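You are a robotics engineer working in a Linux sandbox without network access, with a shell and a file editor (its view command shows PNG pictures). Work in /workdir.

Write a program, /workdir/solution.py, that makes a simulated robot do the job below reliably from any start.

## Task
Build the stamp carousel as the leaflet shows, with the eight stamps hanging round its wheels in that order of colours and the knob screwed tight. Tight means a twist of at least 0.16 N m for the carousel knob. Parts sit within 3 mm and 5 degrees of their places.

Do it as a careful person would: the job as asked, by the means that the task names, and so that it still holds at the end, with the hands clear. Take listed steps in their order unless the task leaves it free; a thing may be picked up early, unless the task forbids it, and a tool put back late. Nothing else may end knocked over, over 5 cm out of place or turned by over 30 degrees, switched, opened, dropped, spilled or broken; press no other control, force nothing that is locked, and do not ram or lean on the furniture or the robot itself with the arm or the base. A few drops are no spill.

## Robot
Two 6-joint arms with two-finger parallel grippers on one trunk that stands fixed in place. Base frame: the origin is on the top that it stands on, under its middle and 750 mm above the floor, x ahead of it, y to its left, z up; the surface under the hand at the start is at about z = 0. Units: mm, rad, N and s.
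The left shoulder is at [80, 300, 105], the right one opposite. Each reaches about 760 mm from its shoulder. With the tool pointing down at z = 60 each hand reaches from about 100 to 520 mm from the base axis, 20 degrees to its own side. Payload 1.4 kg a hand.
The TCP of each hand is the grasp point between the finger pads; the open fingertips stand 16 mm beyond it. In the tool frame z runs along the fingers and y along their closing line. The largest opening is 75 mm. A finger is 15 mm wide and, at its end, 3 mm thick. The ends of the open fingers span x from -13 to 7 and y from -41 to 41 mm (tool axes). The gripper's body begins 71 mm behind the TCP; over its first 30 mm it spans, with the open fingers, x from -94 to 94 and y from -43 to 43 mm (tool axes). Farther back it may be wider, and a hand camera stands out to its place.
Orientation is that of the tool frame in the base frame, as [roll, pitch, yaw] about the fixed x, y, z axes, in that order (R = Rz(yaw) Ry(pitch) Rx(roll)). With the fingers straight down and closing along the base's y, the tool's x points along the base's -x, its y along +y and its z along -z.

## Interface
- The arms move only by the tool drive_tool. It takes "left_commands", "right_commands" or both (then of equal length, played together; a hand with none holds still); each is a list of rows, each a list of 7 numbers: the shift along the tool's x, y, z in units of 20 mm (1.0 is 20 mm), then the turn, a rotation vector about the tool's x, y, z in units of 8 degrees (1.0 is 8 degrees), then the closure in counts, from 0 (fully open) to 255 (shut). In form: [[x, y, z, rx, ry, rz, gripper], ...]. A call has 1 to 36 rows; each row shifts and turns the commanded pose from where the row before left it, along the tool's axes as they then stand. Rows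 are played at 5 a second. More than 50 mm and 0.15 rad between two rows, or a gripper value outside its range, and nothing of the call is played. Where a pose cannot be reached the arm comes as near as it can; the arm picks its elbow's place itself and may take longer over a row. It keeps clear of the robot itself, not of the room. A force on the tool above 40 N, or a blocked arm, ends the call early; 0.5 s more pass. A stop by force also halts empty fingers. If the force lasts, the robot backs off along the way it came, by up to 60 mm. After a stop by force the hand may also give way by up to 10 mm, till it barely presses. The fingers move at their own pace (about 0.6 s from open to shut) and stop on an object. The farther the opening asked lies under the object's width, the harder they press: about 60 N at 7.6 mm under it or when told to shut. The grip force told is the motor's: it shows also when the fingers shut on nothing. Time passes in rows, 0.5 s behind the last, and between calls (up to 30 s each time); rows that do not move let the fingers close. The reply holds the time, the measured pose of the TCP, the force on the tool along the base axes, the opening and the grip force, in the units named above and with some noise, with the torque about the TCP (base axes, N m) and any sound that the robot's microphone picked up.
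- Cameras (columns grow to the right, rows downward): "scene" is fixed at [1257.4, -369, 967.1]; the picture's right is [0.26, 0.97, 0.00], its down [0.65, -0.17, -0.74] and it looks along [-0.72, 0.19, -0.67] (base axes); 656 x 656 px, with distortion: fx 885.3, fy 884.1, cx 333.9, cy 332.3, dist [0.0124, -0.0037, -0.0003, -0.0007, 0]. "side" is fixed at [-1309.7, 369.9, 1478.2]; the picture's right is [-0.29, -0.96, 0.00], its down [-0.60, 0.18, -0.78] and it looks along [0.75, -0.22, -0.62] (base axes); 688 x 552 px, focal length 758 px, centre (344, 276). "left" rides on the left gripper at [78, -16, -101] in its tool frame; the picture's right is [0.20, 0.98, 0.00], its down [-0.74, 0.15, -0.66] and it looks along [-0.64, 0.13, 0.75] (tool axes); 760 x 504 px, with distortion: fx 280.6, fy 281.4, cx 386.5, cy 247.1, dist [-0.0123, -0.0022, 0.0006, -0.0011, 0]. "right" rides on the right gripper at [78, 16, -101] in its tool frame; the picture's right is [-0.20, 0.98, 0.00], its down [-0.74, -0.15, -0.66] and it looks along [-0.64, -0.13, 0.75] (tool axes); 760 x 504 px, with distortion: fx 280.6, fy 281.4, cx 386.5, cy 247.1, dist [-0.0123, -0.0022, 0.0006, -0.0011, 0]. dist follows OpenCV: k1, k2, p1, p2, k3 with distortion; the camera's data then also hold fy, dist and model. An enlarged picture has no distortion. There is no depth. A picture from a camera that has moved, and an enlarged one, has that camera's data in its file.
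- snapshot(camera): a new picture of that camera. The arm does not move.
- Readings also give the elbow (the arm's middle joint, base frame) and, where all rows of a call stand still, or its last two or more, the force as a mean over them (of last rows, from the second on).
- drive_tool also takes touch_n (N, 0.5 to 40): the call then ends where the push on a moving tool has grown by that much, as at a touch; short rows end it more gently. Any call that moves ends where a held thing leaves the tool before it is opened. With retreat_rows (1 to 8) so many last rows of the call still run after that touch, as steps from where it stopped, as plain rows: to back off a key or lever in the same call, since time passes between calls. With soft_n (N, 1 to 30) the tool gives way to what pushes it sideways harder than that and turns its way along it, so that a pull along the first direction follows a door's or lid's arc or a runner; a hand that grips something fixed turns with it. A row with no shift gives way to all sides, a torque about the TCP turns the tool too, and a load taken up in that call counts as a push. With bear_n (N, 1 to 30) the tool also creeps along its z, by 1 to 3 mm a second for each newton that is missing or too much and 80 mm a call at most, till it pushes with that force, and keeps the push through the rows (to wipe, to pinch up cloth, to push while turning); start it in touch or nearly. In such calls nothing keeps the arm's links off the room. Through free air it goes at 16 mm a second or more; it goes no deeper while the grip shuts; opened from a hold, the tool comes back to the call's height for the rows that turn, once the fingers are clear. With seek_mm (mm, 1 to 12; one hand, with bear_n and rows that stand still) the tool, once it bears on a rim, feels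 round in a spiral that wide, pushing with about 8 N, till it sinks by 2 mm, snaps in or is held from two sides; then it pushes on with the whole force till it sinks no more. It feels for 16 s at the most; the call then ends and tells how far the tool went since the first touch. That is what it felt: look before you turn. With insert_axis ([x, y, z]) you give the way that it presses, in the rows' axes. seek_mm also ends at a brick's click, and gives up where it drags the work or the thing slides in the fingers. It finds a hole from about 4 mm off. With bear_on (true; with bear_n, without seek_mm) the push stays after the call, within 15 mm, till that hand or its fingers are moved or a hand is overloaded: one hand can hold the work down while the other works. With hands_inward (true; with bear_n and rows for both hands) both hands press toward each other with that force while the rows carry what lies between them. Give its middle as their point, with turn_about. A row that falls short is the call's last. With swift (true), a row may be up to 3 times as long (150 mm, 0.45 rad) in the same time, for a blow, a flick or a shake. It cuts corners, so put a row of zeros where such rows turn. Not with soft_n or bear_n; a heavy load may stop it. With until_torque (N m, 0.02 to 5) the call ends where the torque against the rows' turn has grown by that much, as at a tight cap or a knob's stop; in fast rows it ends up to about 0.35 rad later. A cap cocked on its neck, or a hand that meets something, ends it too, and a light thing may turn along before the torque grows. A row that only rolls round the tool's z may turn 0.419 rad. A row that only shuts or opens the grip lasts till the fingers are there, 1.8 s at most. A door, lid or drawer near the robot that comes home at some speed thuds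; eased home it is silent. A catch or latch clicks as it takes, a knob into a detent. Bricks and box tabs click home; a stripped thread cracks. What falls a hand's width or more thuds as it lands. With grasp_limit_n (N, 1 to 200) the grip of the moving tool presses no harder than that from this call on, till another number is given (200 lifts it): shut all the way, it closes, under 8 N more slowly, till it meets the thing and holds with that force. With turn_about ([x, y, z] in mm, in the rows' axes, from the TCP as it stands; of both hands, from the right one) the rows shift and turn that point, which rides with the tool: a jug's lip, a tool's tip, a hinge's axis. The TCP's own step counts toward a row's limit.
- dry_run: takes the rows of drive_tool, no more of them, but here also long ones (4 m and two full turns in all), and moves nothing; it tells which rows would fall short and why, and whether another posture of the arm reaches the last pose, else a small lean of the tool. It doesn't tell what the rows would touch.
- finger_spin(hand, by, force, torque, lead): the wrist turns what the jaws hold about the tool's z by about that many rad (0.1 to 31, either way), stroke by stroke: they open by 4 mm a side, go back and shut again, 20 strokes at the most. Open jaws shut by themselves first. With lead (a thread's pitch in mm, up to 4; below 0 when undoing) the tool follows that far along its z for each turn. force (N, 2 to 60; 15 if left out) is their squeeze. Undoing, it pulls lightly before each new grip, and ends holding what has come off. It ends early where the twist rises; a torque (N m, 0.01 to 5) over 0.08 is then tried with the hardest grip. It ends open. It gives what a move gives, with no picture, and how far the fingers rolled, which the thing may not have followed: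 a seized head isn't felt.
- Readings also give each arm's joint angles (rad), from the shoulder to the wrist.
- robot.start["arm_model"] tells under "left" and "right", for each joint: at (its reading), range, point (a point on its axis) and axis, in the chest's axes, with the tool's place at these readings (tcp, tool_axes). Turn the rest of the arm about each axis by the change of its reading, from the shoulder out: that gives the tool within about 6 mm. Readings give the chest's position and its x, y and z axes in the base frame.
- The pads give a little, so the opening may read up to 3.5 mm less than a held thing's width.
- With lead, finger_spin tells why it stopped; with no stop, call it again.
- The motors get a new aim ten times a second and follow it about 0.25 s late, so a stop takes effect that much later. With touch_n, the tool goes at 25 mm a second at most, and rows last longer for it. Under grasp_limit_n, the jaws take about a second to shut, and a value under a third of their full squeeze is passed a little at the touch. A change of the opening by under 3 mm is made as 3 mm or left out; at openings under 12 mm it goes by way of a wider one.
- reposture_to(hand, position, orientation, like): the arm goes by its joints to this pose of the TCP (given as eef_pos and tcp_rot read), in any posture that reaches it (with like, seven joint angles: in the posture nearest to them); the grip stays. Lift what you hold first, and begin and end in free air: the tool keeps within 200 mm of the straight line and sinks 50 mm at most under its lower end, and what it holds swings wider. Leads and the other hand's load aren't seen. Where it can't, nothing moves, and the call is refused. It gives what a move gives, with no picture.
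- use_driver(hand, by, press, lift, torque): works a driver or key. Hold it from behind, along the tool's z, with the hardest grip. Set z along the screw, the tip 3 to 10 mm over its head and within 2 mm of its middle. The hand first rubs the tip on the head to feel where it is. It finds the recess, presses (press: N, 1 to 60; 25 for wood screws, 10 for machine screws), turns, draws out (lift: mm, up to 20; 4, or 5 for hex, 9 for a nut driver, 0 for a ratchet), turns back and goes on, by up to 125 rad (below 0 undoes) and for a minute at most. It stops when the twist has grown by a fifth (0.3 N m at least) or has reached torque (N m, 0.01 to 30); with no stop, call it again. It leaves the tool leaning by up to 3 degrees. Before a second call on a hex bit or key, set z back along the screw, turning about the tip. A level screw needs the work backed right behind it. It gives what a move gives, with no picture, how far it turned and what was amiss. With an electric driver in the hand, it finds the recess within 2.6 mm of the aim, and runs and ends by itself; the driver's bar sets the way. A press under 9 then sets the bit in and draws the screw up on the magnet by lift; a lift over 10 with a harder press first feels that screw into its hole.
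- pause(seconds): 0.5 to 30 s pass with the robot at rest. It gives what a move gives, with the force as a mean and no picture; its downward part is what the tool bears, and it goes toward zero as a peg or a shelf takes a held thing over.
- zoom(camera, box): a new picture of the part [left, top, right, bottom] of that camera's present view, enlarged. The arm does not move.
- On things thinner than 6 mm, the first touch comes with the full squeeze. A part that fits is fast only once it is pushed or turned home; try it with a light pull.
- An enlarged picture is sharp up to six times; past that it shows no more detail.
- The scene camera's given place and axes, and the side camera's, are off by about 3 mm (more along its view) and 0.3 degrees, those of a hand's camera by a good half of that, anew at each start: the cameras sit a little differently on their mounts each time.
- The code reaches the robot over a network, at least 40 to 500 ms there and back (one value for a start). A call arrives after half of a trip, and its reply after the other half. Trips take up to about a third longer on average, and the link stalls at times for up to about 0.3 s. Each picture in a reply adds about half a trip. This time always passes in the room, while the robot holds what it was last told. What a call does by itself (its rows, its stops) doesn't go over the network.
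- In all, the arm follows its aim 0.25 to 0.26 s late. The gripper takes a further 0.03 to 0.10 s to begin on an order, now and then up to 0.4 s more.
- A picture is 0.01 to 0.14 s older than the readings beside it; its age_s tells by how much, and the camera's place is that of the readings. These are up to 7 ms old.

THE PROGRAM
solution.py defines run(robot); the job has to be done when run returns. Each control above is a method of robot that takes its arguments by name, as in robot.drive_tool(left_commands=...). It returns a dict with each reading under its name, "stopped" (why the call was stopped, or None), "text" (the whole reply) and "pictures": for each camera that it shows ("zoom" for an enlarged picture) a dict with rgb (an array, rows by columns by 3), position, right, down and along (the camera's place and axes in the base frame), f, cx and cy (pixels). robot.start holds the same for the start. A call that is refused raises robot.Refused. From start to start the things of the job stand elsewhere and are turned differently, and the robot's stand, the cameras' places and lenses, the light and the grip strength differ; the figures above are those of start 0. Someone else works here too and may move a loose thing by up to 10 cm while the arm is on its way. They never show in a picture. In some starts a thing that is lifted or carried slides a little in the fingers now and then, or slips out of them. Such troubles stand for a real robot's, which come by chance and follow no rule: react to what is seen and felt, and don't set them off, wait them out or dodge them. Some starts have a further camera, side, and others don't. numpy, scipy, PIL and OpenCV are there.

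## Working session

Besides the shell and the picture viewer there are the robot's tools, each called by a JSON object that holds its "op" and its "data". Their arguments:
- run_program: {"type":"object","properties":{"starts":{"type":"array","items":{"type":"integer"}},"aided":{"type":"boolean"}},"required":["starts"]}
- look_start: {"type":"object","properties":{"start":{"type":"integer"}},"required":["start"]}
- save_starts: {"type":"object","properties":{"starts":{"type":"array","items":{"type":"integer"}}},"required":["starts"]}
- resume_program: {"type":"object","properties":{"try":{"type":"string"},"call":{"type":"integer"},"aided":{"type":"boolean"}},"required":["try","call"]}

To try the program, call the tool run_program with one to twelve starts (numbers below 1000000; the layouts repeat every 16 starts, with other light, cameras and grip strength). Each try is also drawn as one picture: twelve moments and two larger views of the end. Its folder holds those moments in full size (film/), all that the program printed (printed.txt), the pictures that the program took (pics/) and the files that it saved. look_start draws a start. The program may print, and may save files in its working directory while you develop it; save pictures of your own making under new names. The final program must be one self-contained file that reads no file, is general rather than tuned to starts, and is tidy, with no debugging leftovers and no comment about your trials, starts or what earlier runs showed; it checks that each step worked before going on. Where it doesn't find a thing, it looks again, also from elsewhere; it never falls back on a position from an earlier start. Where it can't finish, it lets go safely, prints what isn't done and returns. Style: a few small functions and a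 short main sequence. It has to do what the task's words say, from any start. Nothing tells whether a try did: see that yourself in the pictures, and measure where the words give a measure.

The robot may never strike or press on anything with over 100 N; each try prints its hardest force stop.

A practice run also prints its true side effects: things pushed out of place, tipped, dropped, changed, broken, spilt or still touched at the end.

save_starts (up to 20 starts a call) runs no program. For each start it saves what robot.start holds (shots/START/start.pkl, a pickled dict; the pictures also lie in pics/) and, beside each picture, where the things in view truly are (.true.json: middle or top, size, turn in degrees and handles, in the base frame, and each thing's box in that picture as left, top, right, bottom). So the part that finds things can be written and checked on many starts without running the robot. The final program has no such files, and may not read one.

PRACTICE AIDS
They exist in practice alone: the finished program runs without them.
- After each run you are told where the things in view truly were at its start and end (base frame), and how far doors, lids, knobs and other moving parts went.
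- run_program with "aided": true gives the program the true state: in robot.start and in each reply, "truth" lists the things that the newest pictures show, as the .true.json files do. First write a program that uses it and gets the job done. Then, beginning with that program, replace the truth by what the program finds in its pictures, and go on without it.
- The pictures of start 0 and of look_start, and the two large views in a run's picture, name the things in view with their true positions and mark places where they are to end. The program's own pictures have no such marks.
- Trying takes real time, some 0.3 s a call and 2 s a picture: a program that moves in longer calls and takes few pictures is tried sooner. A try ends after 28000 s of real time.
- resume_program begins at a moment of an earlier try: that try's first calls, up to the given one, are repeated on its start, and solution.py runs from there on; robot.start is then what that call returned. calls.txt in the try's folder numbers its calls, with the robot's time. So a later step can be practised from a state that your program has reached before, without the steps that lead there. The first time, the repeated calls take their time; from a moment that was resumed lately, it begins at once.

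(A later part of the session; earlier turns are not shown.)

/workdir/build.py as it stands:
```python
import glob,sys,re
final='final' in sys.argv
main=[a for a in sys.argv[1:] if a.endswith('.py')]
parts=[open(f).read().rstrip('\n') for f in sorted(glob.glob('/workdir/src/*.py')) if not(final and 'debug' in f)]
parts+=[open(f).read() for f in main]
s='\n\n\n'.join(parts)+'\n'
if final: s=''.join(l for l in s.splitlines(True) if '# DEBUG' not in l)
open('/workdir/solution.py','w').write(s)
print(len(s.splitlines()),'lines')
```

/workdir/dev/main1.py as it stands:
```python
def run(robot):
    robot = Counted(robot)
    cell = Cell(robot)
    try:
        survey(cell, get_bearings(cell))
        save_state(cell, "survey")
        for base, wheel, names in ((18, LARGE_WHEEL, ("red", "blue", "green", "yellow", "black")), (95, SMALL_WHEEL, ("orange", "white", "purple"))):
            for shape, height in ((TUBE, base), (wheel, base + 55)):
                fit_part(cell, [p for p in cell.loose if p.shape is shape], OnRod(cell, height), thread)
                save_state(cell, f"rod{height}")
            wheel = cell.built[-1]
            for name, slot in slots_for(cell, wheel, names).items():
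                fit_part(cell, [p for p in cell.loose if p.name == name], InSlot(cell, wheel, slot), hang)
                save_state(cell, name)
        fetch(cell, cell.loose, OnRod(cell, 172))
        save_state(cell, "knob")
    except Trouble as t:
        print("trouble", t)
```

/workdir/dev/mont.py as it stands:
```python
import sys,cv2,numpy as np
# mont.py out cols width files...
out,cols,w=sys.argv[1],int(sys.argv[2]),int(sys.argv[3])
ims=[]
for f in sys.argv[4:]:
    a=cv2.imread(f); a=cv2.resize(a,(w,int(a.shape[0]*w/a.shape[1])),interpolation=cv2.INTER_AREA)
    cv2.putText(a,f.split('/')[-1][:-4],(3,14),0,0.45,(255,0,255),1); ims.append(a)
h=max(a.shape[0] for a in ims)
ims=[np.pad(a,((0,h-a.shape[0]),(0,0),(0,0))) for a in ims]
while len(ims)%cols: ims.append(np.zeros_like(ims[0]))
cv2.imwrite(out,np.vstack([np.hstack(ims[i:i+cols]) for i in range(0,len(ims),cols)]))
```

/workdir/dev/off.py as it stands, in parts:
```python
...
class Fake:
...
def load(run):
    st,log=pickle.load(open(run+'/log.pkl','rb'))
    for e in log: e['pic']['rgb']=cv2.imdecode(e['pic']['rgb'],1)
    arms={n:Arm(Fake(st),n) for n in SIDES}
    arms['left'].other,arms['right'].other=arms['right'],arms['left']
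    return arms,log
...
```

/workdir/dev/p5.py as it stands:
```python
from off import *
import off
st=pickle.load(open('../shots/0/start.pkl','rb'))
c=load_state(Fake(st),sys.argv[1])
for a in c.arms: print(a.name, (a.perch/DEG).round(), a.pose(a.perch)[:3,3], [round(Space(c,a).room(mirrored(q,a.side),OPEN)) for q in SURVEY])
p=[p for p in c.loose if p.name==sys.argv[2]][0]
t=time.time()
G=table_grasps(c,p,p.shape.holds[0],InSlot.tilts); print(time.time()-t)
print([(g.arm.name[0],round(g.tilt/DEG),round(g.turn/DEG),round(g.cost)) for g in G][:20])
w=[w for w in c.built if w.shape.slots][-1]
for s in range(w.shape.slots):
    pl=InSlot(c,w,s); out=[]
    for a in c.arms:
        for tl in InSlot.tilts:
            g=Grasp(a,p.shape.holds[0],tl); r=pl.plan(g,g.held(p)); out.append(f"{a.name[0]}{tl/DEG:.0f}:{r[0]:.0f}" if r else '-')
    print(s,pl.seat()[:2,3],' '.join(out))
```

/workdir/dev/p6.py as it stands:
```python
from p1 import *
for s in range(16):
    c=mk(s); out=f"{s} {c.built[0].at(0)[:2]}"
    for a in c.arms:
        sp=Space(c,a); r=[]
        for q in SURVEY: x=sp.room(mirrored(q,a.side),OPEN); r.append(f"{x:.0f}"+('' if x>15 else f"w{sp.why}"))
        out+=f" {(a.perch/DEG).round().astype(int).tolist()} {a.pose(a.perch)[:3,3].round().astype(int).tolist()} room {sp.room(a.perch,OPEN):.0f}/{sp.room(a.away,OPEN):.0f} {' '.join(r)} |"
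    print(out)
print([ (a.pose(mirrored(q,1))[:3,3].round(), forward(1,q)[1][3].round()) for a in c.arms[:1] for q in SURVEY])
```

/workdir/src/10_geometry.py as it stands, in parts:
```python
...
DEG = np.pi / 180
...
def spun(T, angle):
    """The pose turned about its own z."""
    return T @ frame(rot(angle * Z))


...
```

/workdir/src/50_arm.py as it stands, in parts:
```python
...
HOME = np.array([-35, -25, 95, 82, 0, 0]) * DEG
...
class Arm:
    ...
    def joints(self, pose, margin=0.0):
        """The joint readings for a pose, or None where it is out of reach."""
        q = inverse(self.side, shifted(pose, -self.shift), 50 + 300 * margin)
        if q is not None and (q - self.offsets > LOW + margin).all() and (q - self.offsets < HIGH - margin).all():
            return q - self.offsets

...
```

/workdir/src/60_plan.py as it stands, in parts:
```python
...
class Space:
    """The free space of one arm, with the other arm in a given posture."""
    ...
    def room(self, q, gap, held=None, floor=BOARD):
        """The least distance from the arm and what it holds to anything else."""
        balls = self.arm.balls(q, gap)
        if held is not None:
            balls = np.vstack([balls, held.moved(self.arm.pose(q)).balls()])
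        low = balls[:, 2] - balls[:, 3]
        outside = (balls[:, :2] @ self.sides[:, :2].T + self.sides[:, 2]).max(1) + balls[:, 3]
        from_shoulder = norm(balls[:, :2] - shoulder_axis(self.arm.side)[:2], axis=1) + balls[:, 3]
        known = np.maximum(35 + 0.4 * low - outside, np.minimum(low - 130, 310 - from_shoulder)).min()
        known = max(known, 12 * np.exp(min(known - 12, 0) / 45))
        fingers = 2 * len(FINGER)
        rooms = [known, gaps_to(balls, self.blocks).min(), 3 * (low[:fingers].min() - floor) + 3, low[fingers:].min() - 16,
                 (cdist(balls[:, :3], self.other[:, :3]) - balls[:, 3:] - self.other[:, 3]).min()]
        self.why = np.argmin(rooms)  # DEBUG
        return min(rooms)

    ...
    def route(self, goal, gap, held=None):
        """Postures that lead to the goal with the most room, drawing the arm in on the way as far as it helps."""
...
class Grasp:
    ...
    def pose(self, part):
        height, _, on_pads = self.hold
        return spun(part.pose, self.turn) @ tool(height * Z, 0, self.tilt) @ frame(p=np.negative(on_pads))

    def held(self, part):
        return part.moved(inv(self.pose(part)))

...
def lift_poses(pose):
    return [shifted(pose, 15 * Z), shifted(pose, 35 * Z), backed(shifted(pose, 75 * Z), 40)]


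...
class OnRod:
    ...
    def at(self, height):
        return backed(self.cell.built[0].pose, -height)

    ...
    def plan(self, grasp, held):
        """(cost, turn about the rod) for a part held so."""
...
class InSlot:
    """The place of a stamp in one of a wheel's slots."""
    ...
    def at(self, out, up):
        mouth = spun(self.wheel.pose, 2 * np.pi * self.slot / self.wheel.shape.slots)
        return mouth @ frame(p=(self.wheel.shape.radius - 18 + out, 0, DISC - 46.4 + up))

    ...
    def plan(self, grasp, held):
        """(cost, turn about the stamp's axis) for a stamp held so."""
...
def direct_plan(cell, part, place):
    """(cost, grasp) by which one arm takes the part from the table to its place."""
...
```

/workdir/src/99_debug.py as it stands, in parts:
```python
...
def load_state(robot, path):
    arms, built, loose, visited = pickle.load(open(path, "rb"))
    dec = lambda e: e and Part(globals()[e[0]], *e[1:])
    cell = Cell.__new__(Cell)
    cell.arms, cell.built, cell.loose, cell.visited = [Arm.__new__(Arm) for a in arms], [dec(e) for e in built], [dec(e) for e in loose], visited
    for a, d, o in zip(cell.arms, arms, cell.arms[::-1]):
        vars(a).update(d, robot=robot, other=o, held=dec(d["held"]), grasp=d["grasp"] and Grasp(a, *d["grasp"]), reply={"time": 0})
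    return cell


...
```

```bash
cd /workdir && sed -i 's/np.minimum(low - 130, 310 - from_shoulder)/np.minimum(low - 130, 260 + 0.4 * low - from_shoulder)/' src/60_plan.py && cd dev && timeout 300 python3 p6.py | cut -c1-220 | head -5; timeout 300 python3 p5.py ../runs/019_start9/state_red.pkl blue 2>&1 | tail -8; cd .. && python3 build.py dev/main1.py
```

```text
0 [353. -38.] [-49, -42, 102, 74, 0, 0] [170, 173, 277] room 66/70 56 73 65 32 29 67 | [42, -42, 102, 78, 0, 0] [175, -198, 268] room 66/70 56 73 77 34 29 67 |
1 [324. -73.] [-55, -42, 102, 74, 0, 0] [157, 163, 277] room 66/70 56 73 65 32 29 67 | [41, -42, 102, 82, 0, 0] [165, -210, 259] room 66/70 56 73 77 35 29 67 |
2 [371. -48.] [-48, -42, 102, 74, 0, 0] [172, 175, 277] room 66/70 56 73 65 32 29 67 | [39, -42, 102, 78, 0, 0] [179, -203, 268] room 66/70 56 73 77 32 29 67 |
3 [339. -49.] [-51, -42, 102, 74, 0, 0] [165, 169, 277] room 66/70 56 73 65 32 29 67 | [42, -42, 102, 80, 0, 0] [169, -202, 263] room 66/70 56 73 77 33 29 67 |
4 [271. 133.] [-38, -42, 102, 84, 0, 0] [163, 219, 255] room 66/70 56 73 77 85 29 67 | [64, -42, 102, 72, 0, 0] [137, -143, 282] room 66/70 56 73 77 32 29 67 |
right [ 57. -38. 102.  66.   0.   0.] [ 181.68 -133.33  280.26] [67, 72, 68, 30, 22, 65]
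Traceback (most recent call last):
  File "/workdir/dev/p5.py", line 8, in <module>
    G=table_grasps(c,p,p.shape.holds[0],InSlot.tilts); print(time.time()-t)
  File "/workdir/src/60_plan.py", line 126, in table_grasps
    space = Space(cell, arm, [part], (arm.other.away, OPEN))
                                      ^^^^^^^^^^^^^^
AttributeError: 'Arm' object has no attribute 'away'
1585 lines
```

```bash
cd /workdir && sed -i 's/        vars(a).update(d, robot=robot,/        a.away = mirrored(AWAY, d["side"])\n        vars(a).update(d, robot=robot,/' src/99_debug.py && python3 build.py dev/main1.py && cd dev && timeout 300 python3 p5.py ../runs/019_start9/state_red.pkl blue 2>&1 | tail -7
```

```text
1586 lines
0.2066664695739746
[('r', 50, 110, 9), ('r', 50, 100, 9), ('r', 50, 120, 10), ('r', 50, 90, 13), ('r', 50, 80, 19), ('r', 40, 110, 23), ('r', 50, 70, 27), ('r', 40, 100, 38), ('r', 40, 70, 45), ('r', 50, 130, 51)]
0 [376.97  97.37] - l10:11 l20:12 l30:18 l40:17 l50:18 - - - r30:14 r40:14 r50:11
1 [360.15 156.14] l0:18 l10:11 l20:14 l30:13 l40:14 l50:11 - - - - - -
2 [299.06 158.3 ] - - - - - - - - - - - -
3 [278.13 100.87] l0:15 l10:15 l20:14 l30:12 l40:12 l50:10 - - r20:14 r30:12 r40:11 r50:10
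4 [326.28  63.21] l0:22 l10:10 l20:12 l30:14 l40:14 l50:13 - - r20:13 r30:11 r40:11 r50:10
```

{"op": "run_program", "data": {"starts": [3,4,9], "aided": true}}

```text
start 3: the program ran to its end; ended at 370 s after 337 calls; force stops 0; side effects: sc checked is still touched; picture: runs/020_start3/film.png
truly, at the start (base frame, mm): carousel foot middle [339.0, -49.0, 91.0], turned -143.0 degrees; spacer tube middle [141.0, 8.0, 36.0], turned 114.0 degrees; large stamp wheel middle [253.0, 147.0, 19.0], turned -45.0 degrees; urgent stamp middle [455.0, -228.0, 43.0], turned -44.0 degrees; shipped stamp middle [173.0, -25.0, 43.0], turned -45.0 degrees; checked stamp middle [456.0, -320.0, 43.0], turned -44.0 degrees; draft stamp middle [62.0, 145.0, 35.0], turned -60.0 degrees; void stamp middle [163.0, 89.0, 43.0], turned 83.0 degrees; spacer tube middle [527.0, -340.0, 36.0], turned -44.0 degrees; small stamp wheel middle [599.0, -131.0, 19.0], turned 41.0 degrees; filed stamp middle [219.0, 21.0, 43.0], turned -45.0 degrees; received stamp middle [409.0, -274.0, 43.0], turned -44.0 degrees; export stamp middle [655.0, -234.0, 43.0], turned -9.0 degrees; carousel knob middle [595.0, -280.0, 20.0], turned -44.0 degrees; tape roll middle [403.0, 382.0, 24.0], turned -135.0 degrees; right stamp board middle [533.0, -241.0, 12.0], turned -44.0 degrees
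truly, at the end (base frame, mm): carousel foot middle [339.0, -49.0, 91.0], turned -143.0 degrees; spacer tube middle [141.0, 8.0, 36.0], turned 114.0 degrees; large stamp wheel middle [340.0, -49.0, 84.0], turned -73.0 degrees; urgent stamp middle [388.0, -67.0, 65.0], turned -8.0 degrees; shipped stamp middle [371.0, -8.0, 64.0], turned -26.0 degrees; checked stamp middle [433.0, -309.0, 138.0], turned -43.0 degrees; draft stamp middle [62.0, 145.0, 35.0], turned -60.0 degrees; void stamp middle [163.0, 89.0, 43.0], turned 83.0 degrees; spacer tube middle [339.0, -49.0, 46.0], turned 49.0 degrees; small stamp wheel middle [599.0, -131.0, 19.0], turned 41.0 degrees; filed stamp middle [219.0, 21.0, 43.0], turned -45.0 degrees; received stamp middle [410.0, -274.0, 43.0], turned -44.0 degrees; export stamp middle [655.0, -234.0, 43.0], turned -9.0 degrees; carousel knob middle [595.0, -280.0, 20.0], turned -44.0 degrees; right stamp board middle [533.0, -241.0, 12.0], turned -44.0 degrees; ballpoint pen middle [630.0, -388.0, 4.0], turned -127.0 degrees
trouble no free way for the arm

start 4: the program ran to its end; ended at 366 s after 283 calls; force stops 0; side effects: sc shipped is still touched; picture: runs/020_start4/film.png
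truly, at the start (base frame, mm): carousel foot middle [271.0, 133.0, 91.0], turned -177.0 degrees; spacer tube middle [254.0, 459.0, 28.0], turned 148.0 degrees; large stamp wheel middle [421.0, 320.0, 19.0], turned 7.0 degrees; urgent stamp middle [284.0, -68.0, 43.0], turned -93.0 degrees; shipped stamp middle [186.0, 279.0, 43.0], turned 16.0 degrees; checked stamp middle [215.0, -129.0, 43.0], turned -93.0 degrees; draft stamp middle [265.0, 256.0, 43.0], turned 72.0 degrees; void stamp middle [315.0, 291.0, 43.0], turned 85.0 degrees; spacer tube middle [246.0, -196.0, 36.0], turned -93.0 degrees; small stamp wheel middle [415.0, -69.0, 19.0], turned -6.0 degrees; filed stamp middle [219.0, 331.0, 43.0], turned -101.0 degrees; received stamp middle [219.0, -64.0, 43.0], turned -93.0 degrees; export stamp middle [430.0, -213.0, 43.0], turned -25.0 degrees; carousel knob middle [373.0, -274.0, 12.0], turned 74.0 degrees; left stamp board middle [315.0, 325.0, 12.0], turned -90.0 degrees; ballpoint pen middle [271.0, -320.0, 4.0], turned -172.0 degrees
truly, at the end (base frame, mm): carousel foot middle [271.0, 133.0, 91.0], turned -177.0 degrees; spacer tube middle [254.0, 459.0, 28.0], turned 148.0 degrees; large stamp wheel middle [271.0, 134.0, 84.0], turned -17.0 degrees; urgent stamp middle [255.0, 83.0, 65.0], turned -60.0 degrees; shipped stamp middle [312.0, 104.0, 75.0], turned 12.0 degrees; checked stamp middle [215.0, -129.0, 43.0], turned -93.0 degrees; draft stamp middle [265.0, 256.0, 43.0], turned 72.0 degrees; void stamp middle [315.0, 291.0, 43.0], turned 85.0 degrees; spacer tube middle [271.0, 133.0, 46.0], turned -21.0 degrees; small stamp wheel middle [415.0, -69.0, 19.0], turned -6.0 degrees; filed stamp middle [219.0, 331.0, 43.0], turned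 -101.0 degrees; received stamp middle [219.0, -64.0, 43.0], turned -93.0 degrees; export stamp middle [430.0, -213.0, 43.0], turned -25.0 degrees; carousel knob middle [373.0, -274.0, 12.0], turned 74.0 degrees; left stamp board middle [315.0, 325.0, 12.0], turned -90.0 degrees; right stamp board middle [325.0, -135.0, 12.0], turned -93.0 degrees
truly, parts that move: file cover turns from 0 (shut) to 178 (open) degrees: -0 at the start, -0 to -0 on the way, -0 at the end
trouble the stamp did not go into its slot

start 9: the program ran to its end; ended at 154 s after 71 calls; force stops 0; side effects: none; picture: runs/020_start9/film.png
truly, at the start (base frame, mm): carousel foot middle [324.0, 116.0, 91.0], turned -80.0 degrees; spacer tube middle [202.0, 434.0, 28.0], turned 103.0 degrees; large stamp wheel middle [393.0, 308.0, 19.0], turned -93.0 degrees; urgent stamp middle [273.0, -106.0, 43.0], turned -86.0 degrees; shipped stamp middle [151.0, 260.0, 35.0], turned 127.0 degrees; checked stamp middle [213.0, -175.0, 43.0], turned -86.0 degrees; draft stamp middle [279.0, 314.0, 43.0], turned -93.0 degrees; void stamp middle [204.0, 338.0, 43.0], turned 137.0 degrees; spacer tube middle [252.0, -237.0, 36.0], turned -86.0 degrees; small stamp wheel middle [440.0, -204.0, 19.0], turned -5.0 degrees; filed stamp middle [236.0, 249.0, 43.0], turned 29.0 degrees; received stamp middle [463.0, -92.0, 43.0], turned 41.0 degrees; export stamp middle [366.0, -115.0, 43.0], turned 85.0 degrees; carousel knob middle [342.0, -239.0, 20.0], turned -86.0 degrees; left stamp board middle [324.0, 312.0, 12.0], turned -93.0 degrees; ballpoint pen middle [271.0, -320.0, 4.0], turned -172.0 degrees
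truly, at the end (base frame, mm): carousel foot middle [324.0, 116.0, 91.0], turned -80.0 degrees; spacer tube middle [202.0, 434.0, 28.0], turned 103.0 degrees; large stamp wheel middle [393.0, 308.0, 19.0], turned -93.0 degrees; urgent stamp middle [273.0, -106.0, 43.0], turned -86.0 degrees; shipped stamp middle [151.0, 260.0, 35.0], turned 127.0 degrees; checked stamp middle [213.0, -175.0, 43.0], turned -86.0 degrees; draft stamp middle [279.0, 314.0, 43.0], turned -93.0 degrees; void stamp middle [204.0, 338.0, 43.0], turned 137.0 degrees; spacer tube middle [252.0, -237.0, 36.0], turned -86.0 degrees; small stamp wheel middle [440.0, -204.0, 19.0], turned -5.0 degrees; filed stamp middle [236.0, 249.0, 43.0], turned 29.0 degrees; received stamp middle [463.0, -92.0, 43.0], turned 41.0 degrees; export stamp middle [366.0, -115.0, 43.0], turned 85.0 degrees; carousel knob middle [342.0, -239.0, 20.0], turned -86.0 degrees; right stamp board middle [322.0, -168.0, 12.0], turned -86.0 degrees; ballpoint pen middle [271.0, -320.0, 4.0], turned -172.0 degrees
trouble a part is not where it was
```

```bash
cd /workdir; for r in runs/020_*; do echo $r; grep "state\|plan\|CHECK\|stopped\|SOUND" $r/debug.txt | cut -c1-110 | tail -22; done
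```

```text
runs/020_start3
=== state survey call 64 time 64.0 91.6 real 106
plan  14.08 right 35.0
   CHECK 0.88 0.93 [ 0.04  0.41 -0.55] [ 0.65  0.59 -0.  ]
=== state rod18 call 124 time 64.0 166.7 real 180
plan  14.42 left 35.0
   CHECK 0.95 0.92 [-0.14 -0.43  0.22] [-0.04 -0.03 -0.  ]
=== state rod73 call 194 time 224.2 166.7 real 268
plan red 19.58 right 50.0
   CHECK 0.93 0.97 [ 0.97  0.33 -0.12] [ 1.1  -1.42 -0.  ]
=== state red call 248 time 224.2 291.3 real 354
plan blue 17.57 left 50.0
   CHECK 0.8 0.96 [ 1.16 -0.11 -0.37] [-1.26 -0.38  0.  ]
=== state blue call 319 time 351.9 291.3 real 432
plan green 19.24 right 50.0
runs/020_start4
=== state survey call 58 time 58.4 88.4 real 102
plan  14.17 left 40.0
   CHECK 0.0 0.99 [-0.02 -0.63 -1.03] [-0.93  0.5  -0.  ]
=== state rod18 call 101 time 165.1 146.0 real 170
plan  14.44 left 35.0
   CHECK 0.96 0.99 [-0.28  0.14 -0.85] [-0.06  0.07 -0.  ]
=== state rod73 call 157 time 220.5 146.0 real 243
plan red 17.6 right 30.0
   CHECK 0.98 0.98 [-0.57 -0.73  0.46] [-0.48  0.69 -0.  ]
=== state red call 211 time 220.5 290.7 real 327
plan blue 18.09 right 50.0
runs/020_start9
=== state survey call 64 time 80.3 115.2 real 119
plan  14.47 left 45.0
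```

```bash
cd /workdir && tail -7 runs/020_start3/debug.txt | cut -c1-200; echo; sed -n '/plan blue/,$p' runs/020_start4/debug.txt | cut -c1-220; echo; tail -8 runs/020_start9/debug.txt | cut -c1-200; python3 dev/mont.py /tmp/m.jpg 3 640 $(ls runs/020_start4/dbg/* | tail -4) $(ls runs/020_start9/dbg/* | tail -2)
```

```text
  crept 2 2 [ 1.22 -1.13 -0.51]
spot right 0.74 [-0.43  0.66  0.14] in hand [19.64 -0.04 56.92]
  crept 5 6 [-0.42 -0.12 -0.58]
spot right 0.72 [ 0.38 -0.52 -0.21] in hand [19.36 -0.12 25.19]
gripped right 23.3 24 22.2 off [ 1.26 -1.26  0.39]
load right 0.78 [ 1.25  0.89 -1.29] [ 0.54 -1.35 -2.19]
route right 3 7.91

plan blue 18.09 right 50.0
route left 1 71.01
route right 1 60.82
spot right 0.84 [-0.85  1.    5.47] in hand [ 10.82   2.72 106.13]
  crept 2 2 [-0.31  0.45 -0.52]
spot right 0.87 [-0.06 -1.17  0.09] in hand [19.14 -0.48 55.69]
  crept 5 10 [ 0.21 -0.04  4.44]
spot right 0.8 [-0.08 -1.17  0.7 ] in hand [14.95 -1.34 19.91]
  crept 1 2 [-0.1   0.43 -0.12]
gripped right 23.0 24 24.5 off [1.47 0.13 1.54]
load right 0.86 [-0.78 -0.76  0.61] [ 0.41 -1.42 -0.88]
route right 1 70.21
route left 1 71.01
route right 2 32.35
measure right [0.8  0.92 0.84 0.35] [-0.2 -0.3 -0.1  0.3 -0.1  0.1] [-0.07] [ 0.2 -1.3  1.7  0.3 -0.2  0. ] [-2.1  4.8 -3.6  0.2  1.1  0.4]
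   truth carousel[271, 133, 91]t0y-177 large[271, 134, 84]t0y-15 urgent[257, 83, 65]t1y-58 shipped[352, 72, 79]t2y13 spacer[271, 133, 46]t0y-20
before the slot [48.51 -4.66 12.73]
  crept 4 9 [ 0.66 -0.2   0.52]
measure right [0.76 0.92 0.82 0.79] [-0.5 -1.6  0.3  0.9 -0.2  0. ] [0.09] [-2.   1.4  0.3  0.   0.1  0. ] [-0.3  3.5 -3.8  0.2  1.   0.3]
   truth carousel[271, 133, 91]t0y-177 large[271, 134, 84]t0y-15 urgent[257, 83, 65]t1y-58 shipped[338, 86, 73]t2y13 spacer[271, 133, 46]t0y-20
before the slot [30.32 -2.    7.63]
  crept 3 8 [ 0.5  -1.29 -0.53]
  crept 2 2 [-0.34  0.76  2.73]
  crept 3 5 [-0.18 -1.06 -0.29]
measure right [0.84 0.91 0.79 0.81] [ 0.  -0.3  0.   0.7  0.2 -0.1] [-0.89] [-0.6  0.5  0.3 -0.   0.  -0. ] [ 0.1  2.9 -3.9  0.2  1.   0.1]
   truth carousel[271, 133, 91]t0y-177 large[271, 134, 84]t0y-16 urgent[256, 83, 65]t1y-59 shipped[313, 105, 73]t3y13 spacer[271, 133, 46]t0y-21
in the slot [-1.27  1.4   7.64] [ 0.83 -1.42 -0.84]
  crept 1 4 [ 0.24 -0.73 -0.45]
measure right [0.85 0.9  0.73 0.59] [-0.2 -0.4 -0.1  0.8 -0.2  0. ] [0.01] [ 0.  -0.  -0.1 -0.   0.   0. ] [ 0.   3.  -3.7  0.2  1.   0.1]
   truth carousel[271, 133, 91]t0y-177 large[271, 134, 84]t0y-16 urgent[256, 83, 65]t1y-59 shipped[312, 105, 72]t3y12 spacer[271, 133, 46]t0y-21
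in the slot [-1.81  0.69  7.53] [ 0.57 -1.26 -0.49]
  crept 1 6 [ 0.08 -0.34 -1.33]
measure right [0.87 0.89 0.77 0.76] [ 0.1  0.2  0.1 -0.5  0.2 -0. ] [-1.43] [ 0.  -0.3 -0.2 -0.  -0.  -0. ] [-0.1  3.2 -3.3  0.2  1.   0.1]
   truth carousel[271, 133, 91]t0y-177 large[271, 134, 84]t0y-17 urgent[255, 83, 65]t0y-60 shipped[312, 104, 75]t4y12 spacer[271, 133, 46]t0y-21
in the slot [-1.69  1.65  9.1 ] [ 0.76 -0.67 -1.79]

found 24.0 [ 344.18 -242.86   15.38] [-0. -0.  1.] 1.0
=== state survey call 64 time 80.3 115.2 real 119
plan  14.47 left 45.0
route right 1 68.79
route left 1 48.61
spot left 0.89 [ 1.49 -2.54  7.15] in hand [  0.    -5.15 100.55]
  crept 2 2 [-0.22  0.45 -0.83]
spot left 0.44 [-0.32  0.99  1.94] in hand [12.55 -1.3  50.74]
```

View /tmp/m.jpg

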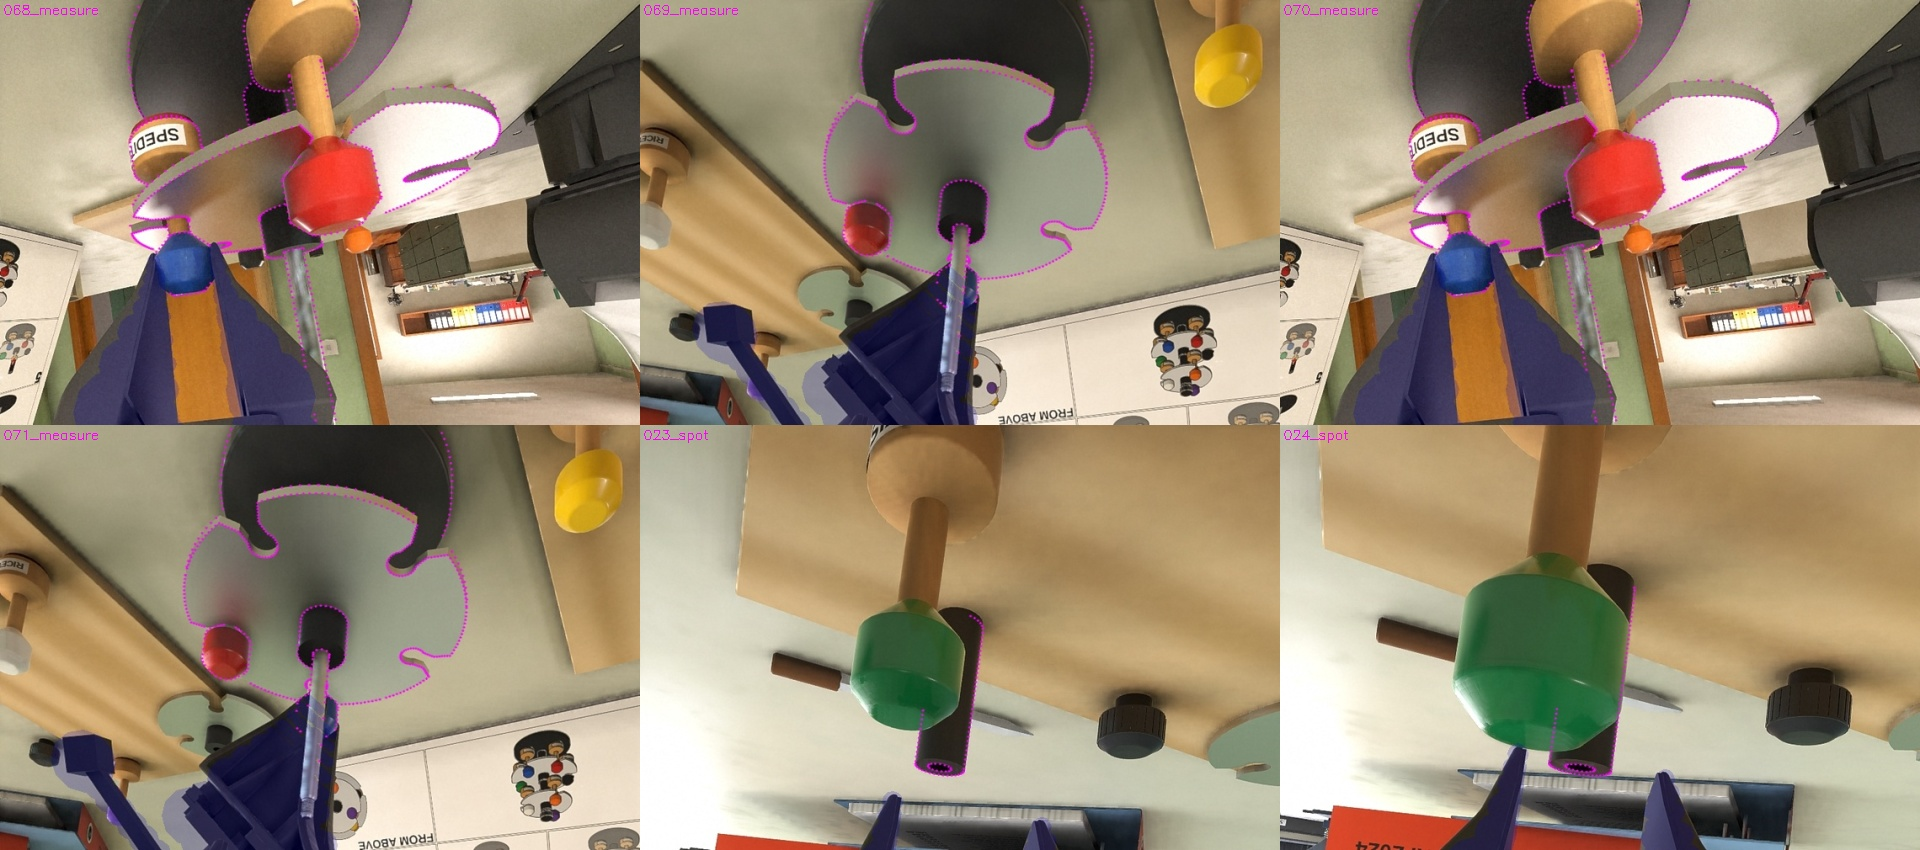

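```bash
cd /workdir && cat > dev/p9.py <<'EOF'
from off import *
import off
st=pickle.load(open('../shots/0/start.pkl','rb'))
c=load_state(Fake(st),'../runs/020_start3/state_blue.pkl')
p=[p for p in c.loose if p.name=='green'][0]
w=[w for w in c.built if w.shape.slots][-1]
for s in range(5):
    pl=InSlot(c,w,s); r=direct_plan(c,p,pl)
    if not r or r[1].arm.name!='right': continue
    g=r[1]; a=g.arm; held=g.held(p); turn=pl.plan(g,held)[1]
    a.aim=a.joints(lift_poses(g.pose(p))[-1]); goal=a.joints(spun(pl.at(50,15),turn)@inv(held.pose))
    sp=Space(c,a,[p]); print(s,r[0],g.tilt/DEG,a.aim/DEG,goal/DEG)
    for sh in (0,.3,.6,1):
        out=[]
        for q in (a.aim,goal):
            v=q+sh*(np.r_[q[0],HOME[1:]]-q); out.append(f"{sp.room(v,24,held):.0f}w{sp.why}")
        print('  ',sh,out)
    try: print(len(sp.route(goal,24,held)))
    except Trouble as t: print(t)
EOF
cd dev && timeout 300 python3 p9.py
```

```text
0 47.42626867299729 20.0 [-2.39 21.27 65.99 76.19 -0.69 -6.11] [31.77 34.66 61.74 74.13 15.58 45.63]
   0 ['53w1', '3w1']
   0.3 ['82w1', '26w1']
   0.6 ['100w1', '76w1']
   1 ['86w1', '86w1']
2
1 43.74776631375998 20.0 [-2.39 21.27 65.99 76.19 -0.69 -6.11] [ 43.37  43.33  47.84  72.46  -3.02 -12.47]
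   0 ['53w1', '3w1']
   0.3 ['82w1', '17w1']
   0.6 ['100w1', '36w1']
   1 ['86w1', '86w1']
1
2 19.2391083321839 50.0 [  6.05  -8.35 113.88  30.93  19.74  13.59] [ 65.01   3.15 115.5   22.52  29.9   24.9 ]
   0 ['33w1', '22w1']
   0.3 ['57w1', '17w1']
   0.6 ['92w1', '79w1']
   1 ['86w1', '85w1']
2
3 18.465718628003685 40.0 [ -2.96  -1.88 101.82  43.54  -1.8   -6.12] [ 54.07 -20.52 131.03  34.21  11.26   9.77]
   0 ['44w1', '22w1']
   0.3 ['69w1', '40w1']
   0.6 ['94w1', '87w1']
   1 ['86w1', '86w1']
2
4 18.55702697191631 50.0 [  6.05  -8.35 113.88  30.93  19.74  13.59] [ 28.1  -22.25 138.14  17.51  -0.26  -4.11]
   0 ['33w1', '22w1']
   0.3 ['57w1', '33w1']
   0.6 ['92w1', '82w1']
   1 ['86w1', '86w1']
2
```

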